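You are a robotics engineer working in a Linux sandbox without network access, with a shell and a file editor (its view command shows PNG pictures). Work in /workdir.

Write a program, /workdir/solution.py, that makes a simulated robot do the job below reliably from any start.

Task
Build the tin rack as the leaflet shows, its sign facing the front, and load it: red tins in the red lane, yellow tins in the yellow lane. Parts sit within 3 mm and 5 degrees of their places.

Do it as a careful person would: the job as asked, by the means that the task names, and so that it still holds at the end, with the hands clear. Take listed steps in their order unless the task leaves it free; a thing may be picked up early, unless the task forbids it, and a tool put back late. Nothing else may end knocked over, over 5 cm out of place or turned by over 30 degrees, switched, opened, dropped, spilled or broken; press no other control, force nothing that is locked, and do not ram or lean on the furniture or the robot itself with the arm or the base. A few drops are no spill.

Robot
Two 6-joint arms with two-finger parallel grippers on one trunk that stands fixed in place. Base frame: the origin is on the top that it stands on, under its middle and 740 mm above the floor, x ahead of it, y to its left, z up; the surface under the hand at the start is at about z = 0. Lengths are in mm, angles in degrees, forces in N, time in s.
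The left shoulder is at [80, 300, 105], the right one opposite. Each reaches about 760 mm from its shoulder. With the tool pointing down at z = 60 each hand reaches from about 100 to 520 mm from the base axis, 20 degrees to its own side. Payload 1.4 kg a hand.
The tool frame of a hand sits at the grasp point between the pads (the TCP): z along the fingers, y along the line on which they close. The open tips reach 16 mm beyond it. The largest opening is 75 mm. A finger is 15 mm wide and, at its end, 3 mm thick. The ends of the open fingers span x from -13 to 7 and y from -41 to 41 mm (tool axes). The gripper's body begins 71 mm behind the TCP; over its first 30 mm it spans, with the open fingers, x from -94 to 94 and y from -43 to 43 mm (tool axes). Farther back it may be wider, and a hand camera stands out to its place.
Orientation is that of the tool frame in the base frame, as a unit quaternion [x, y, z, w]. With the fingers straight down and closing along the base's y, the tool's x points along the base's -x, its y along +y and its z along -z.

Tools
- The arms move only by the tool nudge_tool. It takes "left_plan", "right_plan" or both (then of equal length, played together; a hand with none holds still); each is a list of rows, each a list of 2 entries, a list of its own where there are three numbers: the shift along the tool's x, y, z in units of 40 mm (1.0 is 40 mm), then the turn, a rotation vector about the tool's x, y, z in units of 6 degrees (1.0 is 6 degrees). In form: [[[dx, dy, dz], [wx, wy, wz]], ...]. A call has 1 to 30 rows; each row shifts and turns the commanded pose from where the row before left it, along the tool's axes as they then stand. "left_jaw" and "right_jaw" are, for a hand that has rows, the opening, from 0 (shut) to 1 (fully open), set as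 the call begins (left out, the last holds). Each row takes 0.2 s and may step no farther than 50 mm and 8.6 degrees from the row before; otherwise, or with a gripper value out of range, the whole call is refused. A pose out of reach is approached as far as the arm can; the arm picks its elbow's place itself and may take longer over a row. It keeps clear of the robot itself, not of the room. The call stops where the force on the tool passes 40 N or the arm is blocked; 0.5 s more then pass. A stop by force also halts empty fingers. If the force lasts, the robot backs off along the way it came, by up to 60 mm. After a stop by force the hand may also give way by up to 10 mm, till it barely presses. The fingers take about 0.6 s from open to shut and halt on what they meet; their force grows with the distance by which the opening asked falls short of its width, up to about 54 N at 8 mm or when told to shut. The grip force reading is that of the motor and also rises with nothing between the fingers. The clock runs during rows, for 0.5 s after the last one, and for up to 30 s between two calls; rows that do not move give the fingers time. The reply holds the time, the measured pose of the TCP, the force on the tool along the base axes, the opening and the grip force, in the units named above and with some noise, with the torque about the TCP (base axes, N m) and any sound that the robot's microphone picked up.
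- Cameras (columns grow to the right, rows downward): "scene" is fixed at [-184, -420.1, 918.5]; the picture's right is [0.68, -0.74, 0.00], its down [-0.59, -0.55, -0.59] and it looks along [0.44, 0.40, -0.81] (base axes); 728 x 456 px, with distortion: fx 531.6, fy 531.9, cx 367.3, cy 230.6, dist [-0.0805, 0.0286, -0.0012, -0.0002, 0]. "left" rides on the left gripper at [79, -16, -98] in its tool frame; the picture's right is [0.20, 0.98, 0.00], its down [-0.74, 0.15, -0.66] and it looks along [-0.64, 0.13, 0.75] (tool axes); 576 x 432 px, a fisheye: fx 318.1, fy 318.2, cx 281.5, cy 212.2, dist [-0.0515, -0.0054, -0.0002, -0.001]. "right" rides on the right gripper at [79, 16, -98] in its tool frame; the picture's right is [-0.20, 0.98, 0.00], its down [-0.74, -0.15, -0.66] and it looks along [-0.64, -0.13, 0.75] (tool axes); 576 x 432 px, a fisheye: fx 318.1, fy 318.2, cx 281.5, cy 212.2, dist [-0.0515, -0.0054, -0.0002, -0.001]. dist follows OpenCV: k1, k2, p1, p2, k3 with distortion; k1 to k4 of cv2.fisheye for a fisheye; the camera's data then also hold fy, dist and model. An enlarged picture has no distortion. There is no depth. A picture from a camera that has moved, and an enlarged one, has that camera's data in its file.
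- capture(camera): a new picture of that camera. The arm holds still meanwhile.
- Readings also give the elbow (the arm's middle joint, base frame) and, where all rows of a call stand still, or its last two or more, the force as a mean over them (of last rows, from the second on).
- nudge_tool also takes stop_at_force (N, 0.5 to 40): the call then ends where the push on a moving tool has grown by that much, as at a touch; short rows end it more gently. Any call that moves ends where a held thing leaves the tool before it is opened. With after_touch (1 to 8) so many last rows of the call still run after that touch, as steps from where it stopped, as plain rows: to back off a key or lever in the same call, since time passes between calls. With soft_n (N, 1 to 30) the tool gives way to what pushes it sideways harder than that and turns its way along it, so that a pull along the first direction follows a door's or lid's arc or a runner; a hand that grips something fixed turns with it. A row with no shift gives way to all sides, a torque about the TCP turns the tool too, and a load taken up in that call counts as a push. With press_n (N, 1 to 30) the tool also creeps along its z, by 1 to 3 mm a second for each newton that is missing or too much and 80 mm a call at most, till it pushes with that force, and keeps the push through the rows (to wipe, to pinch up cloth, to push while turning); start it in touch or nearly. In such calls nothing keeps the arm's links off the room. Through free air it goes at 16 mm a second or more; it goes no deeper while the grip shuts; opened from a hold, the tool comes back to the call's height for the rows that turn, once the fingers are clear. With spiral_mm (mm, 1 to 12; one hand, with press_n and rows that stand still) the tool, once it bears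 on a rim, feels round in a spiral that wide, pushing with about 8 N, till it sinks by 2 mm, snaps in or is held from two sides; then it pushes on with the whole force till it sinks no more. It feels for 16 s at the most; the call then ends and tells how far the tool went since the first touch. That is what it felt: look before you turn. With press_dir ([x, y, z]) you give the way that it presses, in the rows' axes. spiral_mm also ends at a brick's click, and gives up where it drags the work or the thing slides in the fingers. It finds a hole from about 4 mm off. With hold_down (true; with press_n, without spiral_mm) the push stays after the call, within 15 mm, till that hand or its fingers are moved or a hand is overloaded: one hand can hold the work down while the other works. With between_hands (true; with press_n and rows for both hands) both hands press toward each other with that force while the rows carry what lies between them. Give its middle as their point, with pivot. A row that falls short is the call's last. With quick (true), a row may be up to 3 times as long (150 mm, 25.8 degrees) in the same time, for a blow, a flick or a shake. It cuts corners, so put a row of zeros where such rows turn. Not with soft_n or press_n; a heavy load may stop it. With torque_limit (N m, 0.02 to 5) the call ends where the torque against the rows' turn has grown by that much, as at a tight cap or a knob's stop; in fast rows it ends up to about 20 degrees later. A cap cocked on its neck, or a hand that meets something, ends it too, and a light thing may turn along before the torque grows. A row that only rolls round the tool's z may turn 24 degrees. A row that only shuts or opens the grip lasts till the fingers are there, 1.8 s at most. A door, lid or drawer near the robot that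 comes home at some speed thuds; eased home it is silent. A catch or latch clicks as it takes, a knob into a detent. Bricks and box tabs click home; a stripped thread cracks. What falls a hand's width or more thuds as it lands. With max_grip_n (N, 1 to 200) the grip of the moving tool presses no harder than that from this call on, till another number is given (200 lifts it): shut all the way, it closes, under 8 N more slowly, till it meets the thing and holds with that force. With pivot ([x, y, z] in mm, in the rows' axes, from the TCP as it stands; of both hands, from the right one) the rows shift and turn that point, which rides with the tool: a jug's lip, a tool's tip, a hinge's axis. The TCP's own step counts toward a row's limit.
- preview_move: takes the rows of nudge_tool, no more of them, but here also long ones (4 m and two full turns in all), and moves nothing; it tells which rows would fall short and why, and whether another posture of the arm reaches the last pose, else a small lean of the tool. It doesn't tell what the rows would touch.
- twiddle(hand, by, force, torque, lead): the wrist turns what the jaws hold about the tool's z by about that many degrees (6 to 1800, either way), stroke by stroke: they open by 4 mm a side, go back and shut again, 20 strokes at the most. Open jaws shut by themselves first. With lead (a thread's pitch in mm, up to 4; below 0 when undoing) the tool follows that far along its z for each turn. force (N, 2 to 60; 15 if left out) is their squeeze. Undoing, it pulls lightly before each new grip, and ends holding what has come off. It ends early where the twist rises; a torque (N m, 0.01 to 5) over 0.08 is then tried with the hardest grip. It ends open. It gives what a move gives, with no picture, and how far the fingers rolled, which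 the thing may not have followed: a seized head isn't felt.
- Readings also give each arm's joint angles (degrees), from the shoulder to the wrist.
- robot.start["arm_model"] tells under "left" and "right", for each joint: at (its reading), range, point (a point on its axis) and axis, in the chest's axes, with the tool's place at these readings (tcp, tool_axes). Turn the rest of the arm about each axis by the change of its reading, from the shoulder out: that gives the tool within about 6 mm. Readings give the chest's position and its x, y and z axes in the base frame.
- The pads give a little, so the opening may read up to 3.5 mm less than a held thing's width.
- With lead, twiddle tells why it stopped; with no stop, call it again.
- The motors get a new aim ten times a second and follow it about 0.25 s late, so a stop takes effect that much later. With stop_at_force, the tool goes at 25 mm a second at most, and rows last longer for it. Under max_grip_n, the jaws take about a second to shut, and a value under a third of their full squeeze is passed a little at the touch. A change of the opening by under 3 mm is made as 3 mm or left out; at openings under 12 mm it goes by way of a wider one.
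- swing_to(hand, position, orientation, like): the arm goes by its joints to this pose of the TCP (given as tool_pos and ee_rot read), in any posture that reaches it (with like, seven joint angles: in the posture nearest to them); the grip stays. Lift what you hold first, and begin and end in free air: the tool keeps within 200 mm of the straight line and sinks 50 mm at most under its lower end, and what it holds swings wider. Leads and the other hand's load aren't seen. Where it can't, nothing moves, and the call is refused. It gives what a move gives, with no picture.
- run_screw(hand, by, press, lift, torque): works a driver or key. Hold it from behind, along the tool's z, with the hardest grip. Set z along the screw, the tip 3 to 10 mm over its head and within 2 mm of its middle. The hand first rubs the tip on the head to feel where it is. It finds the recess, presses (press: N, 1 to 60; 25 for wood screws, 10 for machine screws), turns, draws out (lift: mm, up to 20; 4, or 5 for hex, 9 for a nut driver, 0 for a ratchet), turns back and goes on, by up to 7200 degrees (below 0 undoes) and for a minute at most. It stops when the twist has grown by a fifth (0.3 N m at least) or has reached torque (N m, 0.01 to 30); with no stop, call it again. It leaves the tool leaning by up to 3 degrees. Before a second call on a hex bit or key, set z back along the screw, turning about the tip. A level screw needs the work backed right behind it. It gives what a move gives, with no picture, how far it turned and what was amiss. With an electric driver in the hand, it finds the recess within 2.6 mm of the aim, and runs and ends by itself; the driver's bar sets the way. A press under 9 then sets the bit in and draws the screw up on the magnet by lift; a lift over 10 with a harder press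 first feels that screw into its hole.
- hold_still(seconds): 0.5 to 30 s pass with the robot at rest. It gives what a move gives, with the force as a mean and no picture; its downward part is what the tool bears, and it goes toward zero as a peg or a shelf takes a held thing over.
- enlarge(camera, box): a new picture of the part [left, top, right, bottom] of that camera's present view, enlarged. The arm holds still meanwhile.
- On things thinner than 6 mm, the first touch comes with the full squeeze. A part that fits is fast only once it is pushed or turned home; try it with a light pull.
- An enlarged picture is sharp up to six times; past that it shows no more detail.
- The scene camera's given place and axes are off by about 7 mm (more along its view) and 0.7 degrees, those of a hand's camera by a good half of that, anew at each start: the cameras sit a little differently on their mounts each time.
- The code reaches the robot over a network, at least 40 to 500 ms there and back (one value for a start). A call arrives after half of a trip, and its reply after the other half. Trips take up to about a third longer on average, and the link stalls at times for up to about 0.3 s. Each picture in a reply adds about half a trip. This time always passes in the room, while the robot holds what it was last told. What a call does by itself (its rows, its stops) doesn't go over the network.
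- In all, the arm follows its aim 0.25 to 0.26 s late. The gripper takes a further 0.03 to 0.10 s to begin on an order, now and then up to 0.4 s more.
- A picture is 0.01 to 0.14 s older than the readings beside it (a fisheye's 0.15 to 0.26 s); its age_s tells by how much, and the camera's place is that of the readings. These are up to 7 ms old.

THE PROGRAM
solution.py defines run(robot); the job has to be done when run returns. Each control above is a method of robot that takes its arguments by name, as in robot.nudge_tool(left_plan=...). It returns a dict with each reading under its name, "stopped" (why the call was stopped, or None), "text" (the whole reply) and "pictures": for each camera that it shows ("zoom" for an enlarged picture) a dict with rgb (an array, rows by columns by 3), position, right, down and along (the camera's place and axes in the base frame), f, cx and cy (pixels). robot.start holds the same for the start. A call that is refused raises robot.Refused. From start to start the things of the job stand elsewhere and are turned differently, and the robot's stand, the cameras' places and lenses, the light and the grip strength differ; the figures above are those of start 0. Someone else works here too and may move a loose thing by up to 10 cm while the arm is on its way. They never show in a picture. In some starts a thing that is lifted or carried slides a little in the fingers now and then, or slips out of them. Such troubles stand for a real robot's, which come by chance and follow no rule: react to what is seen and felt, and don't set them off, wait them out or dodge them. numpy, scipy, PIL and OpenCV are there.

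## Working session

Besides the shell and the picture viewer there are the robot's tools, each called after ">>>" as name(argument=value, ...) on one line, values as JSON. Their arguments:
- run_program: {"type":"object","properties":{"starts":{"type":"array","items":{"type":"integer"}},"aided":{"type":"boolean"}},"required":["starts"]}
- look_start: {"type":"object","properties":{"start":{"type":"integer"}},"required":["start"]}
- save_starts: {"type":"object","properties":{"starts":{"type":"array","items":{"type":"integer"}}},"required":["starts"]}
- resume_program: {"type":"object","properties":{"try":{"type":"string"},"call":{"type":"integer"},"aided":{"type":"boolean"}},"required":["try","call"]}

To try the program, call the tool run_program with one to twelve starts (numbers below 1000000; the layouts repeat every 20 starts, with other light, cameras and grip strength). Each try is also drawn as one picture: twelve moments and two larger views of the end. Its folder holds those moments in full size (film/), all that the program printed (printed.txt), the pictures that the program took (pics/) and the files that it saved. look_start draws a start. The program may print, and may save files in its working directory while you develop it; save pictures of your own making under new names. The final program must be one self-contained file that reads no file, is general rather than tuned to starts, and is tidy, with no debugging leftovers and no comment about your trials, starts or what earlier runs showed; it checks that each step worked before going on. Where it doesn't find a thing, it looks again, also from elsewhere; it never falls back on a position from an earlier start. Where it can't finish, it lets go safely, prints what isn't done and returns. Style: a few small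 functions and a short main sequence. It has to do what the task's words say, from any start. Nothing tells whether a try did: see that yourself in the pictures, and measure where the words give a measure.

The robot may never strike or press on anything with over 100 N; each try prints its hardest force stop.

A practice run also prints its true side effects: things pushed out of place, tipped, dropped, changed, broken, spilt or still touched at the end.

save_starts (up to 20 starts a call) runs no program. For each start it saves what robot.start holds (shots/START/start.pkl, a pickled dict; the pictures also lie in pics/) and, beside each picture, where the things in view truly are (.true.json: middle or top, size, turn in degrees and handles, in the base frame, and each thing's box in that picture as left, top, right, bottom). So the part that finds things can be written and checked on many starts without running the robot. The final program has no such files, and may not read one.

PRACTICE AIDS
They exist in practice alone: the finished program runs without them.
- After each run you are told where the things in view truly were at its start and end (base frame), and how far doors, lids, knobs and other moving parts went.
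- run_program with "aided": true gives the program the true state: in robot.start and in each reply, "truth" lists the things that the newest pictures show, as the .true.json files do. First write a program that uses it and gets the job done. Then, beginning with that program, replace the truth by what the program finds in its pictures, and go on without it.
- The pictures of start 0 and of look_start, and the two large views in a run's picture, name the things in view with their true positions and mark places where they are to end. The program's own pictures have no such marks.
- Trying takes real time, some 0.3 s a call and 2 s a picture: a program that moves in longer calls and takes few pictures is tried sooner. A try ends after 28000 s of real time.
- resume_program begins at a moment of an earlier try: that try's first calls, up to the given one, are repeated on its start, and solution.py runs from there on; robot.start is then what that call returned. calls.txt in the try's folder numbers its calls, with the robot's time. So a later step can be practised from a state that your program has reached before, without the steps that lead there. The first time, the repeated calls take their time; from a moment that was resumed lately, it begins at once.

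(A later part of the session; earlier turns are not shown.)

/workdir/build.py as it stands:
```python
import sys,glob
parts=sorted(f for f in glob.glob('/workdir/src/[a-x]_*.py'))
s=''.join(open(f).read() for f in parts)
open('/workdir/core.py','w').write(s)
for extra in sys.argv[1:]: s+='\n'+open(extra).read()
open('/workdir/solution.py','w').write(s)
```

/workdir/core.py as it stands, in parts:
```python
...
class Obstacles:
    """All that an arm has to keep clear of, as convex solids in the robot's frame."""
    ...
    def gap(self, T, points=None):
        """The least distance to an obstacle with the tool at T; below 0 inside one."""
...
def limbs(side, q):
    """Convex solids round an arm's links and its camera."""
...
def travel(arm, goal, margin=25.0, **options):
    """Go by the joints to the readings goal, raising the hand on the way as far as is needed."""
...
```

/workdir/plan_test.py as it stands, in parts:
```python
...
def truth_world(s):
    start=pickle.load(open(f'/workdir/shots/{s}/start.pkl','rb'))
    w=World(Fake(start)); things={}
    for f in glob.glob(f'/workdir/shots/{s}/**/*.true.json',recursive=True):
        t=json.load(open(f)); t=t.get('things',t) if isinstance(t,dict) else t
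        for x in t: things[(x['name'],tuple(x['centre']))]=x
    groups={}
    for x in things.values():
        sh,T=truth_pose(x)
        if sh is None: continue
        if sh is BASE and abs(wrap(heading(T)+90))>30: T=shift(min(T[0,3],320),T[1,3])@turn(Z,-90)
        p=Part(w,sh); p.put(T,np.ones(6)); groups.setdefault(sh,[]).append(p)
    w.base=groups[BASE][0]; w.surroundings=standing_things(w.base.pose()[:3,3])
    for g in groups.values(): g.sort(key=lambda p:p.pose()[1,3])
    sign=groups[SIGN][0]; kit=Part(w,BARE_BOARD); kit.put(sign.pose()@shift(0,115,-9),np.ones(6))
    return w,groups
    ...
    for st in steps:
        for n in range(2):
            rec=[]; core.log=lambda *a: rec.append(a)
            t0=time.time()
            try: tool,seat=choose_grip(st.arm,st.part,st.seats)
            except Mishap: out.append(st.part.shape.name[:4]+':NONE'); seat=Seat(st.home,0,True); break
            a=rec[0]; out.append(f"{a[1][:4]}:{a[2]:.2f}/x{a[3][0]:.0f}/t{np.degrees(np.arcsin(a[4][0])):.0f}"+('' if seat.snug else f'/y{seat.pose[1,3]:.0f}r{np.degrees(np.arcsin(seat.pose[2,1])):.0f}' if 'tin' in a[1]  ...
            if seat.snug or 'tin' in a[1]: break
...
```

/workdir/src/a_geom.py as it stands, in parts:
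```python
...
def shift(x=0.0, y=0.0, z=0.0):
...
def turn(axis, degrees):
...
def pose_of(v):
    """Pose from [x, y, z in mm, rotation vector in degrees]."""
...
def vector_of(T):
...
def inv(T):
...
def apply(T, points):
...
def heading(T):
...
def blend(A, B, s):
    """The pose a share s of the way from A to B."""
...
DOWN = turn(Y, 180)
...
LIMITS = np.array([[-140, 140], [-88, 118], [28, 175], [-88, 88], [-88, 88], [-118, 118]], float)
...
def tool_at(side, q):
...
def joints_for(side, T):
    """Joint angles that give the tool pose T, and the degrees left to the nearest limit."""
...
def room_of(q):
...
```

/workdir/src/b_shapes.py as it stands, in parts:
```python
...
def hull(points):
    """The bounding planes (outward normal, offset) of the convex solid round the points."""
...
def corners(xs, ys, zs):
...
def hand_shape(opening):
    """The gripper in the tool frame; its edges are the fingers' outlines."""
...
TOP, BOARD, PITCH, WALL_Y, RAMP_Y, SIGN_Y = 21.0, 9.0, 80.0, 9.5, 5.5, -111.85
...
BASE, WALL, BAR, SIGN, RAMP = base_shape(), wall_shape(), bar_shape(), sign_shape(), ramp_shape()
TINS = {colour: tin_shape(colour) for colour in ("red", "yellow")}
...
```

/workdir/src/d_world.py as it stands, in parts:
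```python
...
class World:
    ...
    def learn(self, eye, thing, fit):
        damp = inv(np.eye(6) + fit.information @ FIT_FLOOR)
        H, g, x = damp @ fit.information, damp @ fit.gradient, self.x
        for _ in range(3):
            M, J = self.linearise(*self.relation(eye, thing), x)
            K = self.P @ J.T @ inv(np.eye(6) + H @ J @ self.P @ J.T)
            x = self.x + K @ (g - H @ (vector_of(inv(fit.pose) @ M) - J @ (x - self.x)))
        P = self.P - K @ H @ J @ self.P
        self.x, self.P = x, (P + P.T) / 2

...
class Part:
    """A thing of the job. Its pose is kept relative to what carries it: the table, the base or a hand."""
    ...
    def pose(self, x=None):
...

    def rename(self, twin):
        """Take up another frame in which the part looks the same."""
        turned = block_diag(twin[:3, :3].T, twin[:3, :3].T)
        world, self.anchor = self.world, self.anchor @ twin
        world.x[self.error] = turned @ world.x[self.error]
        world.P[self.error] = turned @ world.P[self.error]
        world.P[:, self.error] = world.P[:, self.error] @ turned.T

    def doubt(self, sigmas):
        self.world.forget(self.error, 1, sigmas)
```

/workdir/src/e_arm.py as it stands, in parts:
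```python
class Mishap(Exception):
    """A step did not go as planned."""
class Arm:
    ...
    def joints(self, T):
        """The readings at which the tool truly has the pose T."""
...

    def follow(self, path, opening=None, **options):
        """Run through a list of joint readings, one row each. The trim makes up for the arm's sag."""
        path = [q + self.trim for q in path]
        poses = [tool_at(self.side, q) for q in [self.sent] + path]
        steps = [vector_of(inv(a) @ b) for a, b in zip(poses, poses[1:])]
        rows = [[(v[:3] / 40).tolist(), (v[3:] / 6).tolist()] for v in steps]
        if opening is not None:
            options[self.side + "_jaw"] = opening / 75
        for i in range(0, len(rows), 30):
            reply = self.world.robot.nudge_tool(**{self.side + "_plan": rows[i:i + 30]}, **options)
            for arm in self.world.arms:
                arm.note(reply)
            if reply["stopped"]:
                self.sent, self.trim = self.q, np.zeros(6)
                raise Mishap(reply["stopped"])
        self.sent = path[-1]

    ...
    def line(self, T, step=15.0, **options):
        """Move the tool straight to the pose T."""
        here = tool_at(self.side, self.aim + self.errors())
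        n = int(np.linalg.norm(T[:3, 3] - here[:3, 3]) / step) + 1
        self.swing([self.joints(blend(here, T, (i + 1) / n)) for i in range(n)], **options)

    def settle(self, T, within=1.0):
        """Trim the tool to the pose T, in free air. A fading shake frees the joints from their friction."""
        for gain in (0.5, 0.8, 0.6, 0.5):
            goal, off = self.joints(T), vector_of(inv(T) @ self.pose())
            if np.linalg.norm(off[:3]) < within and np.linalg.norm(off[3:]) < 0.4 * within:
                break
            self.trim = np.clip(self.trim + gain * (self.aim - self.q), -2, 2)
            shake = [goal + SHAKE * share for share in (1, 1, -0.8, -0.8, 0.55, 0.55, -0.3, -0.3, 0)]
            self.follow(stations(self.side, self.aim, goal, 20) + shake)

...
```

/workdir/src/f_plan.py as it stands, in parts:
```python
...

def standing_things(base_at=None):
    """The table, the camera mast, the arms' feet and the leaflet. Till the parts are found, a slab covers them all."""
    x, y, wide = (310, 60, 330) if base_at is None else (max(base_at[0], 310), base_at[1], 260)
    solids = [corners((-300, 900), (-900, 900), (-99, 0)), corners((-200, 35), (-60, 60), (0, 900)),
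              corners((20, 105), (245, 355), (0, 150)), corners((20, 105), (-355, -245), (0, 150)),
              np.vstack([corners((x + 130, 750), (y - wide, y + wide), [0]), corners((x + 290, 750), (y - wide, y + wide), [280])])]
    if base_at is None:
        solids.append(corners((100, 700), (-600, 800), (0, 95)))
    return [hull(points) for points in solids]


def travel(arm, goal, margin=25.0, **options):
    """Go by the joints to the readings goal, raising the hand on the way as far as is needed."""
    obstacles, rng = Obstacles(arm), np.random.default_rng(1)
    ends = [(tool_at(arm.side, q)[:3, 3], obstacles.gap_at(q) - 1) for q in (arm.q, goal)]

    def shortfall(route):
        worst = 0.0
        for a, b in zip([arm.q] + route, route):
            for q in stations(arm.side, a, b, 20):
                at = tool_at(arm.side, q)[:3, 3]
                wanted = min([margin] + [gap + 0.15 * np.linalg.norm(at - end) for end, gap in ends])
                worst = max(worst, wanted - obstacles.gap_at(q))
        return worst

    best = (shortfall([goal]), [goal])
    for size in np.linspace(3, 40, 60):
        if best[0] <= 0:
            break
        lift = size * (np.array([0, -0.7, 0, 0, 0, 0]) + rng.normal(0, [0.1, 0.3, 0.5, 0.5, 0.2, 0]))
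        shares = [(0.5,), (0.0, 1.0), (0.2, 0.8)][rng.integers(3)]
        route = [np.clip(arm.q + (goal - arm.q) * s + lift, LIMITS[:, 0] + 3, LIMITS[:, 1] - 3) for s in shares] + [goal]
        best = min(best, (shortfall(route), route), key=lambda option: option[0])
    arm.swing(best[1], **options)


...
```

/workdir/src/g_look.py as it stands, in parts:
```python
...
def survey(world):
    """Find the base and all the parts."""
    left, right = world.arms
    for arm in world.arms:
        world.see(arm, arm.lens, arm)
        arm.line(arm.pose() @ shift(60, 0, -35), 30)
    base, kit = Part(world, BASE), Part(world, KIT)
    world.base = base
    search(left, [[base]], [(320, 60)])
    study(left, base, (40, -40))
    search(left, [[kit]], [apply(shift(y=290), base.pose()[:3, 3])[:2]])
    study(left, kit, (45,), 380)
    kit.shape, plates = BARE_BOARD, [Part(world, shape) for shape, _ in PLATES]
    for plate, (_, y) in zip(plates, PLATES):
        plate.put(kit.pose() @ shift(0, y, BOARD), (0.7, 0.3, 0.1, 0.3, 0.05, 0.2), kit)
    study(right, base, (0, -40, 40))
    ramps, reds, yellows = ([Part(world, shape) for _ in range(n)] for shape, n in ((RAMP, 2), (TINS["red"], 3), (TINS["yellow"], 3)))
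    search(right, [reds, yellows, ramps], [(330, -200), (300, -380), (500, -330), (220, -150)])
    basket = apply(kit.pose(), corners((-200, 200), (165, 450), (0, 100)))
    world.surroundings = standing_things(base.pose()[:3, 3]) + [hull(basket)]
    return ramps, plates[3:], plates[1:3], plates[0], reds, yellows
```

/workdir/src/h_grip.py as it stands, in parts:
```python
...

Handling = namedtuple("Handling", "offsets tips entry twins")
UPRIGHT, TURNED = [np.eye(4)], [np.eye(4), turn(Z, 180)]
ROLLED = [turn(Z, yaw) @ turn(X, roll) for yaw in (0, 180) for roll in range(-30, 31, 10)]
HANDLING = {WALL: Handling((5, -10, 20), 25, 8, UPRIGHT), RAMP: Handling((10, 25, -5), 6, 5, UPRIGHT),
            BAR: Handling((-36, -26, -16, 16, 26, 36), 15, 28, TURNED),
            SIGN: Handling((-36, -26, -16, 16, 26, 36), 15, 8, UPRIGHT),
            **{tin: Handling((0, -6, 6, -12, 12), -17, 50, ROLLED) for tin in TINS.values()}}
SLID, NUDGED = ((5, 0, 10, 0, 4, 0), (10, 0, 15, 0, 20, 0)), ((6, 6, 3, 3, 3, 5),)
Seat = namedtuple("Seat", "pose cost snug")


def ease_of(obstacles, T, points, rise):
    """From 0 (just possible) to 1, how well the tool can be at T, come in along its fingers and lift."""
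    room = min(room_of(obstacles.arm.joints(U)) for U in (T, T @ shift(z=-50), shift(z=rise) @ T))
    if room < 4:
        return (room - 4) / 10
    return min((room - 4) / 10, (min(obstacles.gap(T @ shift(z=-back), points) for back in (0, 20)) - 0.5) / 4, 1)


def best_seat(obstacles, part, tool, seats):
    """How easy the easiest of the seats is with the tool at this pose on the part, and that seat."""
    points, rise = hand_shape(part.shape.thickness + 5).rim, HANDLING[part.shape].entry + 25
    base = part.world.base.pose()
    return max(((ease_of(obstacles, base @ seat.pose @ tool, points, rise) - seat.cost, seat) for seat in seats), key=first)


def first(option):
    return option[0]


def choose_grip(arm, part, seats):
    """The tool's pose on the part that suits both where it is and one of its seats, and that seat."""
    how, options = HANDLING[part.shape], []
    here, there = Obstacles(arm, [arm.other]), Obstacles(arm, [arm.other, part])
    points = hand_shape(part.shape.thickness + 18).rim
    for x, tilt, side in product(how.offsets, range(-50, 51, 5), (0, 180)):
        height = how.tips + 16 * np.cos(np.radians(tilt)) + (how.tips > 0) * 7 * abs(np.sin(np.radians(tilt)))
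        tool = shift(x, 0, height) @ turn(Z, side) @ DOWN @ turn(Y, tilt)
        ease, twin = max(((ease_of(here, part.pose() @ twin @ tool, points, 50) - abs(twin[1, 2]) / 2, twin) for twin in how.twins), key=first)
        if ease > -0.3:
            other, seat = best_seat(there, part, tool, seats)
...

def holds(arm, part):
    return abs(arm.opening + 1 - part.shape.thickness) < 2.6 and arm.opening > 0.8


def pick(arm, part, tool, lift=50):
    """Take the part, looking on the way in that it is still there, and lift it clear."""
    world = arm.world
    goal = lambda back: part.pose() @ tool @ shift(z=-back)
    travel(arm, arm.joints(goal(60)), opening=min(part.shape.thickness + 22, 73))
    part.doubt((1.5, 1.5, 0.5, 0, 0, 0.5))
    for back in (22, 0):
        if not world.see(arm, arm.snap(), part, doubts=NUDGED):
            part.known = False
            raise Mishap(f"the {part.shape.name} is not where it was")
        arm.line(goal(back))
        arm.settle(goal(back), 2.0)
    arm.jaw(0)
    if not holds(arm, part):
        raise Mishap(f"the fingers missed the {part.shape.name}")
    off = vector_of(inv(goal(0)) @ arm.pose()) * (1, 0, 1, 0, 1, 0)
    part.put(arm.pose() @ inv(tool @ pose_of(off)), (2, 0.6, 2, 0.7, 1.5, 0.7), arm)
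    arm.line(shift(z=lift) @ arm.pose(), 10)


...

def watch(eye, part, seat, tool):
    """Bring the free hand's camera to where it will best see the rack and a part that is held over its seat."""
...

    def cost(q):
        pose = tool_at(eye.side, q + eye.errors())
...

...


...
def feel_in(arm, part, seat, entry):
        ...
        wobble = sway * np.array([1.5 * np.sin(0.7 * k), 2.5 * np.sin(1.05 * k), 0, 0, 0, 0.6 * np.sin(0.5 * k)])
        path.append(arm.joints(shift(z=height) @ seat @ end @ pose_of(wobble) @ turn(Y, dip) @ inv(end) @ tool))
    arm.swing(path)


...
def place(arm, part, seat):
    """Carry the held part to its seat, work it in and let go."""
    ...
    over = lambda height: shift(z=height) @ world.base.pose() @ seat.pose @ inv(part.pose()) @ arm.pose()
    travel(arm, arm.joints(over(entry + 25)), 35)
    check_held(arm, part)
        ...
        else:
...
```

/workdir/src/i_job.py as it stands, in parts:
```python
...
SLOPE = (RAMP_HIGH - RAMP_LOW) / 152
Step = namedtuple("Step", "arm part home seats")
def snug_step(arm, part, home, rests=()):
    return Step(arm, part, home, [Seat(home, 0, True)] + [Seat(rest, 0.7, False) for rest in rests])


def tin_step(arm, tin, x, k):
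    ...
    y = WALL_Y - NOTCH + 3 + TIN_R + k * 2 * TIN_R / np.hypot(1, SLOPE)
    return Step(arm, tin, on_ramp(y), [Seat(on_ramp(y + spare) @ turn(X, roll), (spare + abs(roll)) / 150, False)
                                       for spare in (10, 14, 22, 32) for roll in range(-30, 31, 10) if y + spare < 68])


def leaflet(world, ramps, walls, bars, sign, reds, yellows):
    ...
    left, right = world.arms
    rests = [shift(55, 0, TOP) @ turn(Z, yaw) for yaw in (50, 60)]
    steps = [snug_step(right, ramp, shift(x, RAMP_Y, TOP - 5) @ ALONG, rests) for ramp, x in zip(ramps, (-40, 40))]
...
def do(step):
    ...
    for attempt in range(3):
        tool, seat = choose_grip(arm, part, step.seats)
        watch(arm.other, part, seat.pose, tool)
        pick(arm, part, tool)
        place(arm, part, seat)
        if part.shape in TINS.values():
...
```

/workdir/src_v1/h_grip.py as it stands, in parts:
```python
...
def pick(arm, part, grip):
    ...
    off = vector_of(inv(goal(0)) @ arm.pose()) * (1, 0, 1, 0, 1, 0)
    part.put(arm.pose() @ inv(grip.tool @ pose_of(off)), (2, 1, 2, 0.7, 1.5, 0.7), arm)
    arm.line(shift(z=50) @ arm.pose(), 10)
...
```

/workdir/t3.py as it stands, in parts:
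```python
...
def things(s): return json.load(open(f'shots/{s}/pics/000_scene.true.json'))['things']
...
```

View /workdir/v/leaf.png

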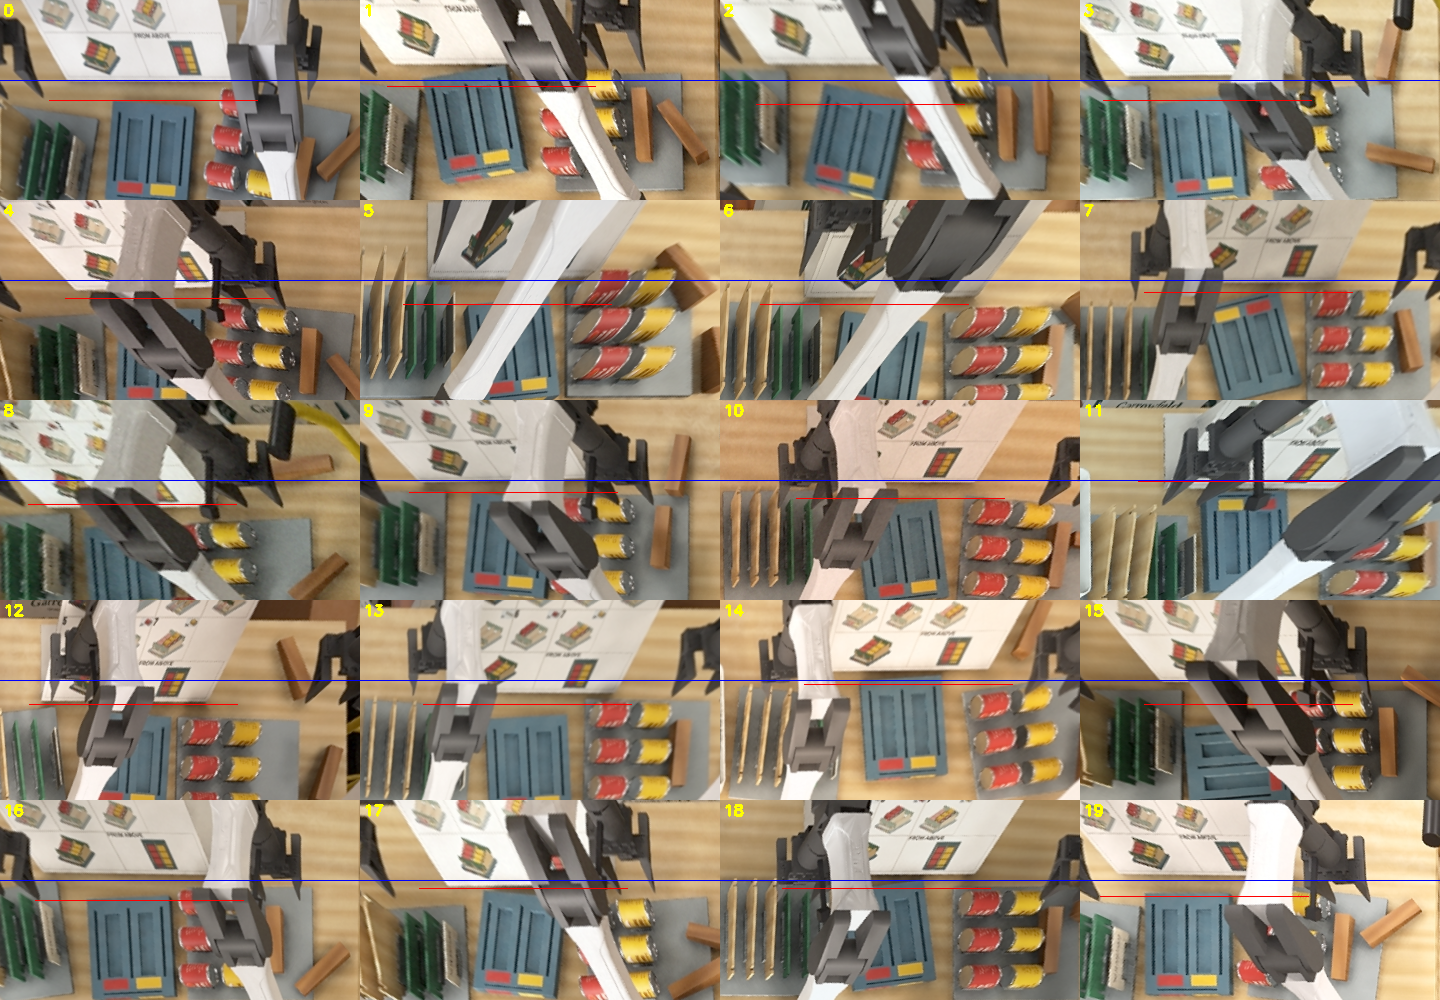

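```bash
cd /workdir; python3 - <<'E'
def sub(f,a,b,n=1):
    s=open(f).read(); assert a in s,(f,a); open(f,'w').write(s.replace(a,b,n))
f='src/f_plan.py'
s=open(f).read(); a=s.index('def standing_things'); b=s.index('def travel')
s=s[:a]+'''def standing_things(leaflet=None):
    """The table, the camera mast, the arms' feet and the leaflet, given by the middle of its foot.

    Till that is known, a slab covers all the parts too.
    """
    x, y, wide = (440, 60, 330) if leaflet is None else (*leaflet, 240)
    solids = [corners((-300, 900), (-900, 900), (-99, 0)), corners((-200, 35), (-60, 60), (0, 900)),
              corners((20, 105), (245, 355), (0, 150)), corners((20, 105), (-355, -245), (0, 150)),
              np.vstack([corners((x, 750), (y - wide, y + wide), [0]), corners((x + 160, 750), (y - wide, y + wide), [280])])]
    if leaflet is None:
        solids.append(corners((100, 700), (-600, 800), (0, 95)))
    return [hull(points) for points in solids]


'''+s[b:]
open(f,'w').write(s)
sub('src/g_look.py','''    world.surroundings = standing_things(base.pose()[:3, 3]) + [hull(basket)]''','''    behind = max([450, base.pose()[0, 3] + 130] + [tin.pose()[0, 3] + 50 for tin in reds])
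    world.surroundings = standing_things((behind, base.pose()[1, 3])) + [hull(basket)]''')
sub('src/h_grip.py','RAMP: Handling((10, 25, -5), 6,','RAMP: Handling((12, 25, 0), 8.5,')
sub('src/i_job.py','''    return Step(arm, tin, on_ramp(y), [Seat(on_ramp(y + spare) @ turn(X, roll), (spare + abs(roll)) / 150, False)
                                       for spare in (10, 14, 22, 32) for roll in range(-30, 31, 10) if y + spare < 68])''',
'''    releases = product((8, 11), (0, 10, 20), (5, 9, 13)) if k == 2 else product((14, 22, 32), (0, 10), [1])
    seats = [Seat(shift(z=high) @ on_ramp(y + spare) @ turn(X, roll), spare / 150 + high / 40, False) for spare, roll, high in releases]
    return Step(arm, tin, on_ramp(y), seats)''')
sub('plan_test.py',"w.surroundings=standing_things(w.base.pose()[:3,3])","w.surroundings=standing_things((max([450,w.base.pose()[0,3]+130]+[t.pose()[0,3]+50 for t in groups[TINS['red']]]),w.base.pose()[1,3]))")
sub('plan_test.py',"        p=Part(w,sh)","        if sh in TINS.values(): T=shift(*T[:3,3])@turn(Z,[b for b in things.values() if 'tin' in b['name'] and 'paste' in b['name']][0]['yaw'])\n        p=Part(w,sh)")
sub('plan_test.py',"r{np.degrees(np.arcsin(seat.pose[2,1])):.0f}'","r{np.degrees(np.arcsin(seat.pose[2,1])):.0f}h{seat.pose[2,3]-st.home[2,3]-SLOPE*(seat.pose[1,3]-st.home[1,3]):.0f}'")
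E
python3 build.py; (python3 plan_test.py 0,1,2,3,4,5,6,7,8,9 > /tmp/a.txt &  python3 plan_test.py 10,11,12,13,14,15,16,17,18,19 > /tmp/b.txt; wait); cat /tmp/a.txt /tmp/b.txt | sed 's/wall:1.00[^ ]* //g; s/\(red \|yell\):0.[5-9][^ ]*h1 /. /g; s/\(cros\|sign\):0.[5-9][^ ]* //g'
```

```text
0 [318.  66. -94.]
   ramp:0.15/x12/t5/REST ramp:0.75/x12/t25 ramp:0.19/x12/t10/REST ramp:0.75/x12/t10 . . red :0.29/x6/t-25/y60r10h13 . . yell:0.33/x0/t-15/y60r10h13
1 [353. 121. -81.]
   ramp:0.08/x12/t20/REST ramp:0.75/x12/t40 ramp:0.75/x12/t20 . red :0.37/x12/t-35/y22r10h1 red :NONE . . yell:0.10/x0/t-35/y60r10h13
2 [ 304.   98. -103.]
   ramp:0.75/x25/t45 ramp:0.75/x12/t15 . . red :0.26/x12/t-30/y60r10h13 . . yell:0.33/x0/t-20/y60r10h13
3 [318. 132. -85.]
   ramp:-0.11/x0/t25 ramp:NONE . red :0.37/x12/t-35/y22r10h1 red :-0.23/x12/t-30/y60r20h13 . . yell:0.31/x6/t-25/y60r10h13
4 [323.  27. -91.]
   ramp:0.75/x25/t15 ramp:0.75/x12/t5 wall:0.98/x5/t15 . . red :0.33/x0/t-20/y60r10h13 . . yell:0.33/x0/t-15/y60r10h13
5 [307.  81. -84.]
   ramp:0.30/x12/t10/REST ramp:0.75/x12/t20 ramp:-0.00/x12/t-0/REST ramp:0.75/x12/t15 . . red :0.26/x0/t-30/y60r10h13 . . yell:0.33/x0/t-20/y60r10h13
6 [270.  90. -97.]
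   ramp:0.75/x12/t20 ramp:0.75/x12/t5 . . red :0.31/x0/t-25/y60r10h13 . . yell:0.33/x0/t-15/y60r10h13
7 [320.  28. -90.]
   ramp:0.30/x12/t-0/REST ramp:0.75/x12/t15 ramp:0.30/x12/t-0/REST ramp:0.75/x12/t5 wall:0.98/x5/t15 . . red :0.33/x0/t-20/y60r10h13 . . yell:0.33/x0/t-15/y60r10h13
8 [284. 118. -84.]
   ramp:-0.00/x12/t15/REST ramp:0.70/x25/t30 ramp:NONE . . red :0.10/x12/t-35/y60r10h13 . . yell:0.33/x0/t-20/y60r10h13
9 [338.  67. -95.]
   ramp:-0.18/x12/t-10/REST ramp:0.06/x12/t10/REST ramp:-0.00/x12/t5/REST ramp:0.64/x12/t15 . . red :0.26/x0/t-30/y60r10h13 . . yell:0.33/x0/t-20/y60r10h13
10 [323.   0. -83.]
   ramp:0.75/x12/t10 ramp:0.75/x12/t5 . . red :0.33/x0/t-20/y60r10h13 . . yell:0.37/x0/t-10/y60r10h13
11 [320.  44. -90.]
   ramp:0.75/x12/t20 ramp:0.75/x12/t5 wall:0.96/x5/t0 . . red :0.31/x0/t-25/y60r10h13 . . yell:0.33/x0/t-15/y60r10h13
12 [295. 117. -94.]
   ramp:0.36/x12/t20 ramp:-0.09/x12/t-20/REST ramp:0.24/x0/t-25/REST . . red :0.19/x12/t-30/y60r10h13 . . yell:0.33/x0/t-20/y60r10h13
13 [269.  31. -87.]
   ramp:0.75/x12/t10 ramp:0.75/x12/t0 . . red :0.33/x0/t-20/y60r10h13 . . yell:0.39/x0/t-10/y60r10h13
14 [359. -20. -87.]
   ramp:0.30/x12/t-0/REST ramp:0.75/x12/t10 ramp:NONE . . red :0.33/x0/t-20/y60r10h13 . . yell:0.33/x0/t-15/y60r10h13
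15 [295.  28. -90.]
   ramp:0.75/x12/t15 ramp:0.71/x12/t0 . . red :0.33/x0/t-20/y60r10h13 . . yell:0.39/x0/t-10/y60r10h13
16 [319. 102. -86.]
   ramp:0.75/x12/t30 ramp:0.75/x12/t15 . . red :0.10/x12/t-35/y60r10h13 . . yell:0.33/x0/t-20/y60r10h13
17 [350.  41. -96.]
   ramp:0.73/x12/t20 ramp:0.75/x12/t10 . . red :0.31/x12/t-25/y60r10h13 . . yell:0.33/x0/t-15/y60r10h13
18 [349.  35. -82.]
   ramp:-0.01/x12/t-0/REST ramp:0.75/x12/t15 ramp:0.75/x12/t10 . . red :0.26/x0/t-30/y60r10h13 . . yell:0.33/x0/t-20/y60r10h13
19 [330. 139. -89.]
   ramp:NONE ramp:0.75/x12/t20 red :0.48/x12/t-25/y-31r10h1 red :0.37/x12/t-35/y22r10h1 red :NONE . . yell:0.26/x0/t-30/y60r10h13
```

```bash
cd /workdir; python3 - <<'E'
def sub(f,a,b,n=1):
    s=open(f).read(); assert a in s,(f,a); open(f,'w').write(s.replace(a,b,n))
def cut(f,a,b,new):
    s=open(f).read(); i=s.index(a); j=s.index(b,i); open(f,'w').write(s[:i]+new+s[j:])
cut('src/d_world.py','    def rename','    def doubt','')
f='src/e_arm.py'
sub(f,'''    def follow(self''','''    def nearest(self, T):
        """The same, but where the wrist can't bend that far the tool leans outward."""
        q = self.joints(T)
        for _ in range(12):
            if q[3] > LIMITS[3, 1] - 3:
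                at = shift(*T[:3, 3])
                T = at @ turn(turn(Z, q[0])[:3, 1], 0.4 * (LIMITS[3, 1] - 3 - q[3])) @ inv(at) @ T
                q = self.joints(T)
        return np.clip(q, LIMITS[:, 0] + 1, LIMITS[:, 1] - 1)

    def follow(self''')
sub(f,'''[self.joints(blend(here''','''[self.nearest(blend(here''')
sub(f,'''            goal, off = self.joints(T), vector_of(inv(T) @ self.pose())
''','''            goal = self.nearest(T)
            off = vector_of(inv(tool_at(self.side, goal)) @ tool_at(self.side, self.q))
''')
f='src/h_grip.py'
cut(f,'Handling =','def holds','''Handling = namedtuple("Handling", "offsets tips entry twins")
UPRIGHT, TURNED = [np.eye(4)], [np.eye(4), turn(Z, 180)]
LEANING = [shift(z=17) @ turn(X, lean) @ shift(z=abs(lean) / 4 - 17) for lean in (0, -8, 8, -16, 16)]
ROLLED = [turn(Z, yaw) @ turn(X, roll) for yaw in (0, 180) for roll in range(-30, 31, 10)]
HANDLING = {WALL: Handling((5, -10, 20), 25, 8, UPRIGHT), RAMP: Handling((12, 25, 0), 8.5, 5, LEANING),
            BAR: Handling((-36, -26, -16, 16, 26, 36), 15, 28, TURNED),
            SIGN: Handling((-36, -26, -16, 16, 26, 36), 15, 8, UPRIGHT),
            **{tin: Handling((0, -6, 6, -12, 12), -17, 45, ROLLED) for tin in TINS.values()}}
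SLID, NUDGED = ((5, 0, 10, 0, 4, 0), (10, 0, 15, 0, 20, 0)), ((6, 6, 3, 3, 3, 5),)
Seat = namedtuple("Seat", "pose cost snug")
Grip = namedtuple("Grip", "ease arm twin tool seat")


def ease_of(obstacles, T, points, rise):
    """From 0 (just possible) to 1, how well the tool can be at T, rise from there and move along its fingers."""
    room = lambda U: room_of(obstacles.arm.joints(U))
    free = (min(room(T), room(shift(z=rise) @ T), room(T @ shift(z=-55)) + 15) - 3) / 8
    return free if free < 0 else min(free, (min(obstacles.gap(T @ shift(z=-back), points) for back in (0, 20)) - 0.5) / 4, 1)


def first(option):
    return option[0]


def best_seat(obstacles, part, tool, seats):
    """How easy the easiest of the seats is with the tool at this pose on the part, and that seat."""
    points, base = hand_shape(part.shape.thickness + 5).rim, part.world.base.pose()
    return max(((ease_of(obstacles, base @ seat.pose @ tool, points, HANDLING[part.shape].entry + 7) - seat.cost, seat)
                for seat in seats), key=first)


def grips(arm, part, seats):
    """Merits and grips that suit both where the part is and one of its seats."""
    how, points = HANDLING[part.shape], hand_shape(part.shape.thickness + 18).rim
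    here, there = Obstacles(arm, [arm.other]), Obstacles(arm, [arm.other, part])
    for x, tilt, side in product(how.offsets, range(-50, 51, 5), (0, 180)):
        height = how.tips + 16 * np.cos(np.radians(tilt)) + (how.tips > 0) * 7 * abs(np.sin(np.radians(tilt)))
        tool = shift(x, 0, height) @ turn(Z, side) @ DOWN @ turn(Y, tilt)
        ease, twin = max(((ease_of(here, part.pose() @ twin @ tool, points, 12) - abs(twin[1, 2]) * (2 if part.shape is RAMP else 0.5), twin)
                          for twin in how.twins), key=first)
        if ease > -0.5:
            other, seat = best_seat(there, part, tool, seats)
            cost = abs(tilt) / 100 + abs(x - max(how.offsets[0], 0)) / 100
            yield min(ease, other) + 0.2 * (ease + other) - cost, Grip(min(ease, other), arm, twin, tool, seat)


def choose_grip(arm, part, seats):
    """The best grip of this arm or, where that is poor, of the other one."""
    options = list(grips(arm, part, seats))
    if not options or max(options, key=first)[1].ease < 0.2:
        options += [(merit - 0.2, grip) for merit, grip in grips(arm.other, part, seats)]
    grip = max(options, key=first, default=(0, None))[1]
    if grip is None or grip.ease < -0.5:
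        raise Mishap(f"there is no way to grip the {part.shape.name}")
    log("grip", part.shape.name, round(grip.ease, 2), grip.tool[:3, 3], grip.tool[:3, 2], grip.twin[1, :3], vector_of(grip.seat.pose), grip.arm.side)
    return grip


''')
sub(f,'''def pick(arm, part, tool, lift=50):''','''def pick(part, grip, lift=50):''')
sub(f,'''    world = arm.world
    goal = lambda back: part.pose() @ tool @ shift(z=-back)
    travel(arm, arm.joints(goal(60))''','''    world, arm = part.world, grip.arm
    goal = lambda back: part.pose() @ grip.twin @ grip.tool @ shift(z=-back)
    travel(arm, arm.nearest(goal(60))''')
sub(f,'inv(tool @ pose_of(off))','inv(grip.tool @ pose_of(off))')
sub(f,'travel(arm, arm.joints(over(entry + 25)), 35)','travel(arm, arm.nearest(over(entry + 25)), 35)')
sub(f,'path.append(arm.joints(','path.append(arm.nearest(')
cut(f,'def watch','    def cost','''def watch(part, grip):
    """Bring the free hand out of the way, to where its camera will best see the rack and the part over its seat."""
    world, arm, eye, base = part.world, grip.arm, grip.arm.other, part.world.base.pose()
    T, tool = shift(z=HANDLING[part.shape].entry / 2) @ base @ grip.seat.pose, grip.tool
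    hand = hand_shape(part.shape.thickness)
    solids = [(other.pose(), planes, 0.0) for other in world.parts if other.known and other is not part for planes in other.shape.solids]
    solids += [(T @ tool, planes, 1.5) for planes in hand.solids]
    solids += [(np.eye(4), planes, 0.0) for planes in limbs(arm.side, joints_for(arm.side, T @ tool)[0])]
    in_the_way = hull(np.vstack([apply(shift(z=z) @ U @ tool, hand.rim) for z in (0, 70) for U in (T, part.pose() @ grip.twin)]))

''')
f='src/i_job.py'
sub(f,'''[Seat(rest, 0.7, False) for rest in rests])''','''list(rests))''')
sub(f,'''[shift(55, 0, TOP) @ turn(Z, yaw) for yaw in (50, 60)]''','''[Seat(shift(x, 0, TOP) @ turn(Z, yaw), 0.6 if 45 <= yaw <= 90 else 0.85, False)
             for x, yaw in product((60,), (50, 65, 120, 135, -50, -65, -120, -135, 30, 150, -30, -150))]''')
sub(f,'''        tool, seat = choose_grip(arm, part, step.seats)
        watch(arm.other, part, seat.pose, tool)
        pick(arm, part, tool)
        place(arm, part, seat)''','''        grip = choose_grip(step.arm, part, step.seats)
        arm = grip.arm
        watch(part, grip)
        pick(part, grip)
        place(arm, part, grip.seat)''')
sub('plan_test.py','tool,seat=choose_grip(st.arm,st.part,st.seats)','seat=choose_grip(st.arm,st.part,st.seats).seat')
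sub('plan_test.py','''/t{np.degrees(np.arcsin(a[4][0])):.0f}"+''','''/t{np.degrees(np.arcsin(a[4][0])):.0f}"+('/L' if a[-1]!=st.arm.side else '')+(f'/lean{np.degrees(a[5][2]):.0f}' if 'ramp' in a[1] and abs(a[5][2])>0.01 else '')+''')
sub('plan_test.py',"'/REST')","f'/REST{heading(seat.pose):.0f}')")
sub('plan_test.py',"range(2):","range(3):")
E
python3 build.py; time (python3 plan_test.py 0,1,2,3,4,5,6,7,8,9 > /tmp/a.txt &  python3 plan_test.py 10,11,12,13,14,15,16,17,18,19 > /tmp/b.txt; wait); cat /tmp/a.txt /tmp/b.txt | sed 's/wall:\(1.00\|0.9\)[^ ]* //g; s/\(red \|yell\):0.[5-9][^ ]*h1 //g; s/\(red \|yell\):0.[34][^ L]*h13 \?//g; s/\(cros\|sign\):0.[5-9][^ ]* //g'
```

```text
0 [318.  66. -94.]
   ramp:0.71/x0/t20 ramp:0.40/x12/t-0/REST50 ramp:0.75/x12/t0 
1 [353. 121. -81.]
   ramp:0.40/x12/t10/REST50 ramp:0.75/x12/t35 ramp:0.75/x12/t15 red :0.37/x12/t-35/y22r10h1 red :0.39/x0/t10/L/y60r10h13 yell:0.26/x0/t-30/y60r10h13
2 [ 304.   98. -103.]
   ramp:0.75/x12/t30 ramp:0.75/x12/t0 
3 [318. 132. -85.]
   ramp:0.40/x12/t-0/REST65 ramp:0.75/x12/t35 ramp:0.23/x12/t-10/REST50 ramp:0.75/x12/t10 red :0.41/x0/t5/L/y60r10h13 
4 [323.  27. -91.]
   ramp:0.75/x12/t5 ramp:0.75/x12/t0 
5 [307.  81. -84.]
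   ramp:0.40/x12/t-0/REST50 ramp:0.75/x12/t15 ramp:0.40/x12/t-0/REST50 ramp:0.75/x12/t0 
6 [270.  90. -97.]
   ramp:0.75/x12/t5 ramp:0.75/x12/t0 
7 [320.  28. -90.]
   ramp:0.40/x12/t-0/REST50 ramp:0.75/x12/t5 ramp:0.40/x12/t-0/REST50 ramp:0.75/x12/t0 
8 [284. 118. -84.]
   ramp:0.40/x12/t-0/REST50 ramp:0.75/x12/t25 ramp:0.72/x12/t5/lean8 red :0.23/x12/t-30/y60r10h13 
9 [338.  67. -95.]
   ramp:0.40/x12/t-10/REST50 ramp:0.75/x12/t20 ramp:0.40/x12/t-0/REST50 ramp:0.75/x12/t0 
10 [323.   0. -83.]
   ramp:0.75/x12/t5 ramp:0.75/x12/t0 
11 [320.  44. -90.]
   ramp:0.75/x12/t10 ramp:0.75/x12/t0 
12 [295. 117. -94.]
   ramp:0.75/x12/t15 ramp:0.40/x12/t-5/REST50 ramp:0.75/x12/t5 red :0.44/x0/t0/L/y60r10h13 
13 [269.  31. -87.]
   ramp:0.75/x12/t0 ramp:0.75/x12/t0 
14 [359. -20. -87.]
   ramp:0.40/x12/t-0/REST50 ramp:0.75/x12/t5 ramp:0.15/x12/t-25/REST-50 ramp:0.40/x12/t-0/REST50 ramp:0.75/x12/t0 
15 [295.  28. -90.]
   ramp:0.75/x12/t5 ramp:0.75/x12/t0 
16 [319. 102. -86.]
   ramp:0.75/x12/t25 ramp:0.75/x12/t5 red :0.26/x12/t-30/y60r10h13 
17 [350.  41. -96.]
   ramp:0.75/x12/t15 ramp:0.75/x12/t0 
18 [349.  35. -82.]
   ramp:0.40/x12/t-0/REST50 ramp:0.75/x12/t10 ramp:0.75/x12/t0 
19 [330. 139. -89.]
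   ramp:0.40/x12/t5/REST65 ramp:0.75/x12/t45 ramp:0.75/x12/t15 red :0.44/x0/t0/L/y60r10h13 
real	1m26.860s
user	2m51.939s
sys	0m0.196s
```

```bash
cd /workdir; echo "{}" > cfg.txt; python3 build.py devrun.py
```

```text
(no output)
```

>>> run_program(starts=[0])

```text
start 0: the program crashed; ended at 286 s after 120 calls; force stops 0; side effects: rack ramp1 is still touched; picture: runs/016_start0/film.png
truly, at the start (base frame, mm): tin rack base middle [318.0, 66.0, 11.0], turned -94.0 degrees; lane wall middle [310.0, 468.0, 51.0], turned -99.0 degrees; lane wall middle [303.0, 423.0, 51.0], turned -99.0 degrees; lane wall middle [296.0, 377.0, 51.0], turned -99.0 degrees; cross bar middle [289.0, 332.0, 27.0], turned -9.0 degrees; cross bar middle [282.0, 286.0, 27.0], turned -9.0 degrees; lane ramp middle [279.0, -310.0, 25.0], turned 80.0 degrees; lane ramp middle [317.0, -409.0, 25.0], turned 47.0 degrees; tomato paste tin middle [255.0, -119.0, 36.0], turned -101.0 degrees; tomato paste tin middle [341.0, -137.0, 36.0], turned -101.0 degrees; tomato paste tin middle [428.0, -155.0, 36.0], turned -101.0 degrees; chilli paste tin middle [235.0, -217.0, 36.0], turned -101.0 degrees; chilli paste tin middle [321.0, -235.0, 36.0], turned -101.0 degrees; chilli paste tin middle [407.0, -253.0, 36.0], turned -101.0 degrees; rack sign middle [275.0, 241.0, 27.0], turned -9.0 degrees; tin board middle [318.0, -248.0, 9.0], turned -102.0 degrees
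truly, at the end (base frame, mm): tin rack base middle [318.0, 66.0, 11.0], turned -94.0 degrees; lane wall middle [310.0, 468.0, 51.0], turned -99.0 degrees; lane wall middle [303.0, 423.0, 51.0], turned -99.0 degrees; lane wall middle [296.0, 377.0, 51.0], turned -99.0 degrees; cross bar middle [289.0, 332.0, 27.0], turned -9.0 degrees; cross bar middle [282.0, 286.0, 27.0], turned -9.0 degrees; lane ramp middle [279.0, -310.0, 25.0], turned 80.0 degrees; lane ramp middle [332.0, 105.0, 36.0], turned -94.0 degrees; tomato paste tin middle [255.0, -119.0, 36.0], turned -98.0 degrees; tomato paste tin middle [341.0, -137.0, 36.0], turned -98.0 degrees; tomato paste tin middle [428.0, -155.0, 36.0], turned -99.0 degrees; chilli paste tin middle [235.0, -217.0, 36.0], turned -98.0 degrees; chilli paste tin middle [321.0, -235.0, 36.0], turned -98.0 degrees; chilli paste tin middle [407.0, -253.0, 36.0], turned -99.0 degrees; rack sign middle [275.0, 241.0, 27.0], turned -9.0 degrees; tin rack leaflet middle [605.0, 70.0, 133.0], turned -90.0 degrees
Traceback (most recent call last):
  File "solution.py", line 1232, in run
    checkpoint(k,world,(found,k)); do(step)
                                   ~~^^^^^^
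  File "solution.py", line 1128, in do
    place(arm, part, grip.seat)
    ~~~~~^^^^^^^^^^^^^^^^^^^^^^
  File "solution.py", line 1086, in place
    raise Mishap(f"the {part.shape.name} doesn't go in")
<run_path>.Mishap: the ramp doesn't go in
```

```bash
cd /workdir; n=$(grep -n "checkpoint 0" runs/016*/log.txt | cut -d: -f1); sed -n "$((n-9)),$((n+62))p" runs/016*/log.txt | sed 's/ s \[.*//; s/  */ /g' | cut -c1-130
```

```text
wall [314.38 469.62 9.13 0.04 0.01 -8.12]
ramp [ 319.51 -412.45 8.43 -4.63 -5.65 136.02]
ramp [ 278.92 -314.69 10.63 0.08 0.21 170.07]
red tin [ 262.15 -118.18 36.35 0.03 -0.05 77.88]
red tin [ 433.39 -159.38 35.72 0.03 -0.04 78.48]
red tin [ 347.48 -141.26 35.99 0.01 -0.01 78.75]
yellow tin [ 326.79 -238.67 36.64 -0.02 -0.01 -102.03]
yellow tin [ 241.52 -216.41 36.41 -0.01 0.01 77.92]
yellow tin [ 404.35 -260.81 35.01 -0.16 0.21 78.44]
== checkpoint 0 call 22
grip ramp 0.4 [12. 0. 24.5] [-0. 0. -1.] [0. 1. 0.] [60. 0. 21. 0. 0. 50.] right
watch 2.46 [-78.97 -55.29 128.83 68.73 27.97 87.47]
#23 59s l 14 {'left_jaw': 1.0} p [128.9 144.4 190.6] f [ 0. -0. 1.] q [ 79 -55 128 70 118 88] g 74.9 
#24 63s r 16 {'right_jaw': 0.7} p [ 299.6 -407.2 93.8] f [-4. 2. -2.] q [-28 5 106 66 87 10] g 56.2 
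 o013 r ramp 0.89/0.54/154 d [ 6.96 3.6 0.7 -0.21 -1.37 -0.01]
#26 65s r 4 p [ 301.3 -406.5 60.7] f [0. 0. 2.] q [-28 7 112 58 86 11] g 56.2 
#27 68s r 10 p [ 299.8 -404.7 53.9] f [ 2. -1. -0.] q [-28 8 113 58 85 11] g 56.2 
#28 71s r 10 p [ 302.3 -406.5 56.8] f [ 0. -1. -0.] q [-28 7 112 58 86 11] g 56.2 
 o014 r ramp 0.88/0.38/161 d [ 1.69 -0.73 -0.36 0.08 -0.28 0.07]
#30 73s r 3 p [ 304.9 -405.3 39. ] f [ 0. -1. 0.] q [-28 8 115 53 86 11] g 56.2 
#31 76s r 10 p [ 302.1 -402.4 31.7] f [ 0. 0. -0.] q [-28 10 116 53 86 11] g 56.2 
#32 79s r 10 p [ 304.1 -404.1 35.1] f [ 0. -0. 0.] q [-28 9 115 53 86 11] g 56.2 
#33 80s r 3 {'right_jaw': 0.0} p [ 303.9 -404.3 35. ] f [-0. 0. 0.] q [-28 9 115 53 86 11] g 33.5 
#34 83s r 7 p [ 302.8 -403.5 78.3] f [-1. 0. -2.] q [-28 7 108 64 86 12] g 33.5 
#35 90s r 30 p [328.2 4.7 82. ] f [-1. -1. 0.] q [ 55 30 76 73 91 -85] g 33.1 
 o015 l base 0.98/0.97/712 d [ 0.17 -1.05 0.47 -0.46 -0.43 0.49]
 o015 l ramp 0.88/0.70/161 d [ 4.41 -1.86 -4.18 -0.05 -4.22 -0.72]
 o016 r base 0.99/0.92/433 d [-1.1 -1.77 0.33 0.11 0.06 -0.02]
 o016 r ramp 0.73/0.10/117 d [ 1.05 0.21 -0.95 0.09 -0.01 -0.19]
#38 93s r 2 p [326.4 10.6 69.6] f [-0. 2. 0.] q [ 54 30 78 70 87 -87] g 33.1 
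#39 95s r 10 p [328.4 8.1 61.7] f [ 0. 0. -1.] q [ 54 31 79 70 86 -88] g 33.1 
#40 98s r 10 p [326.3 7.4 61.8] f [ 0. 0. -2.] q [ 54 31 79 70 87 -88] g 33.1 
#41 101s r 10 p [326.3 7.3 62.3] f [ 1. 1. -1.] q [ 54 31 79 70 87 -88] g 33.1 
#42 104s r 10 p [327.6 8.9 64.8] f [-1. 1. -1.] q [ 54 31 79 70 87 -88] g 33.1 
 o017 l base 0.99/0.95/684 d [-0.1 -0.02 0.1 -0.03 -0.01 0.04]
 o017 l ramp 0.87/0.60/147 d [ 0.43 0.51 -0.78 0.24 -0.35 0.08]
 o018 r base 0.99/0.94/444 d [ 0.29 1.19 0.16 0.07 0.14 -0.26]
 o018 r ramp 0.68/0.07/117 d [ 0.27 0.06 -0.54 0.04 0.19 -0.02]
#45 108s r 10 p [327.1 7.2 64.9] f [ 2. 2. -1.] q [ 54 31 79 70 86 -88] g 33.1 
#46 111s r 10 p [327.8 8.6 65.6] f [ 0. 0. -0.] q [ 54 31 78 70 86 -88] g 33.1 
#47 114s r 10 p [327.6 8.7 64.3] f [ 2. 2. -1.] q [ 54 31 79 70 86 -88] g 33.1 
#48 117s r 10 p [327.8 7.4 64.3] f [-0. -0. -2.] q [ 54 31 79 70 87 -88] g 33.1 
entry [ 0.46 -0.03 10.9 -0.02 0.01 -0.03] trim [-0.09 -0.38 -0.2 0.19 -0.17 0.12]
#49 118s r 4 p [328.5 8.6 57.9] f [ 0. 1. -1.] q [ 54 31 80 68 87 -88] g 33.1 
felt [ 0.17 1.57 4.48 0.61 0.03 -0.05]
 o019 l base 0.99/0.97/677 d [-0.1 0.05 0.03 -0.02 0. 0.03]
 o019 l ramp 0.91/0.75/146 d [ 1.05 0.25 -0.1 0.16 -0.02 -0.07]
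seen [ 1.21 1.76 4.37 0.77 -0. -0.14] 2.3 4.6
#51 121s r 3 {'right_jaw': 0.6} p [328.5 8.8 57.8] f [1. 1. 1.] q [ 54 31 80 68 86 -88] g 44.1 
#52 123s r 5 p [329. 5.4 106.8] f [-1. 0. -2.] q [ 53 30 70 80 87 -88] g 44.1 
 o020 l base 0.99/0.97/704 d [-0.06 0. -0.04 -0.03 0.01 0.01]
 o020 l ramp 0.94/0.73/199 d [-0.26 -0.32 -3.97 0.76 0.42 -0.67]
final True [ -3.83 -99.29 5.34 1.61 -0.13 -40.69] 154.2 6.4
grip ramp 0.75 [12. 0. 25.93] [ 0.34 0. -0.94] [0. 1. 0.] [-40. 5.5 16. 0. 0. 90. ] right
watch 3.02 None
#54 130s r 26 {'right_jaw': 0.7} p [310.2 16. 109. ] f [ 3. 2. -0.] q [ 54 29 70 80 110 94] g 56.2 
 o021 r ramp 1.00/1.00/115 d [-1.22 -2.36 1.77 -0.07 0.15 0.08]
#56 133s r 4 p [315.3 8.8 75.4] f [1. 2. 0.] q [ 53 28 79 72 110 93] g 56.2 
#57 136s r 10 p [318.6 3.6 76.9] f [-2. -4. -1.] q [ 52 28 80 72 111 92] g 56.2 
#58 138s r 10 p [316.5 6.2 77. ] f [-1. -1. 0.] q [ 52 28 79 72 111 92] g 56.2 
 o022 r ramp 0.99/0.96/108 d [-0.64 -0.38 0.23 -0.18 0.09 -0.14]
#60 140s r 3 p [321.9 5.1 62.4] f [0. 1. 1.] q [ 52 28 83 68 111 91] g 56.2 
#61 143s r 10 p [322.1 -0.1 53.9] f [-0. -1. 1.] q [ 51 29 84 68 110 91] g 56.2 
#62 145s r 3 {'right_jaw': 0.0} p [322.1 0.2 54. ] f [1. 0. 2.] q [ 51 29 84 67 110 91] g 33.5 
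#63 147s r 6 p [320.9 -3. 93.2] f [-0. -1. -2.] q [ 51 29 74 78 110 91] g 33.5 
#64 149s r 7 p [340. 102.1 77.2] f [-4. -7. -3.] q [ 57 51 41 78 108 55] g 33.5 
 o023 l base 0.99/0.97/717 d [-0.25 0.07 0.15 0.01 0.01 0.01]
 o023 l ramp 1.00/1.00/78 d [-4.3 0.46 -2.54 -0.41 1.07 -0.08]
 o024 r base 1.00/1.00/392 d [-0.76 -0.56 1.48 0.04 -0.04 -0.09]
 o024 r ramp 1.00/1.00/73 d [ 1.51 0.16 -0.02 -0.07 -0.77 -0.28]
#67 152s r 3 p [342.6 105.7 59.4] f [1. 3. 0.] q [ 57 51 46 73 108 54] g 33.5 
#68 155s r 10 p [340.8 106.5 57.3] f [-0. -1. -2.] q [ 57 50 49 71 108 54] g 33.5 
```

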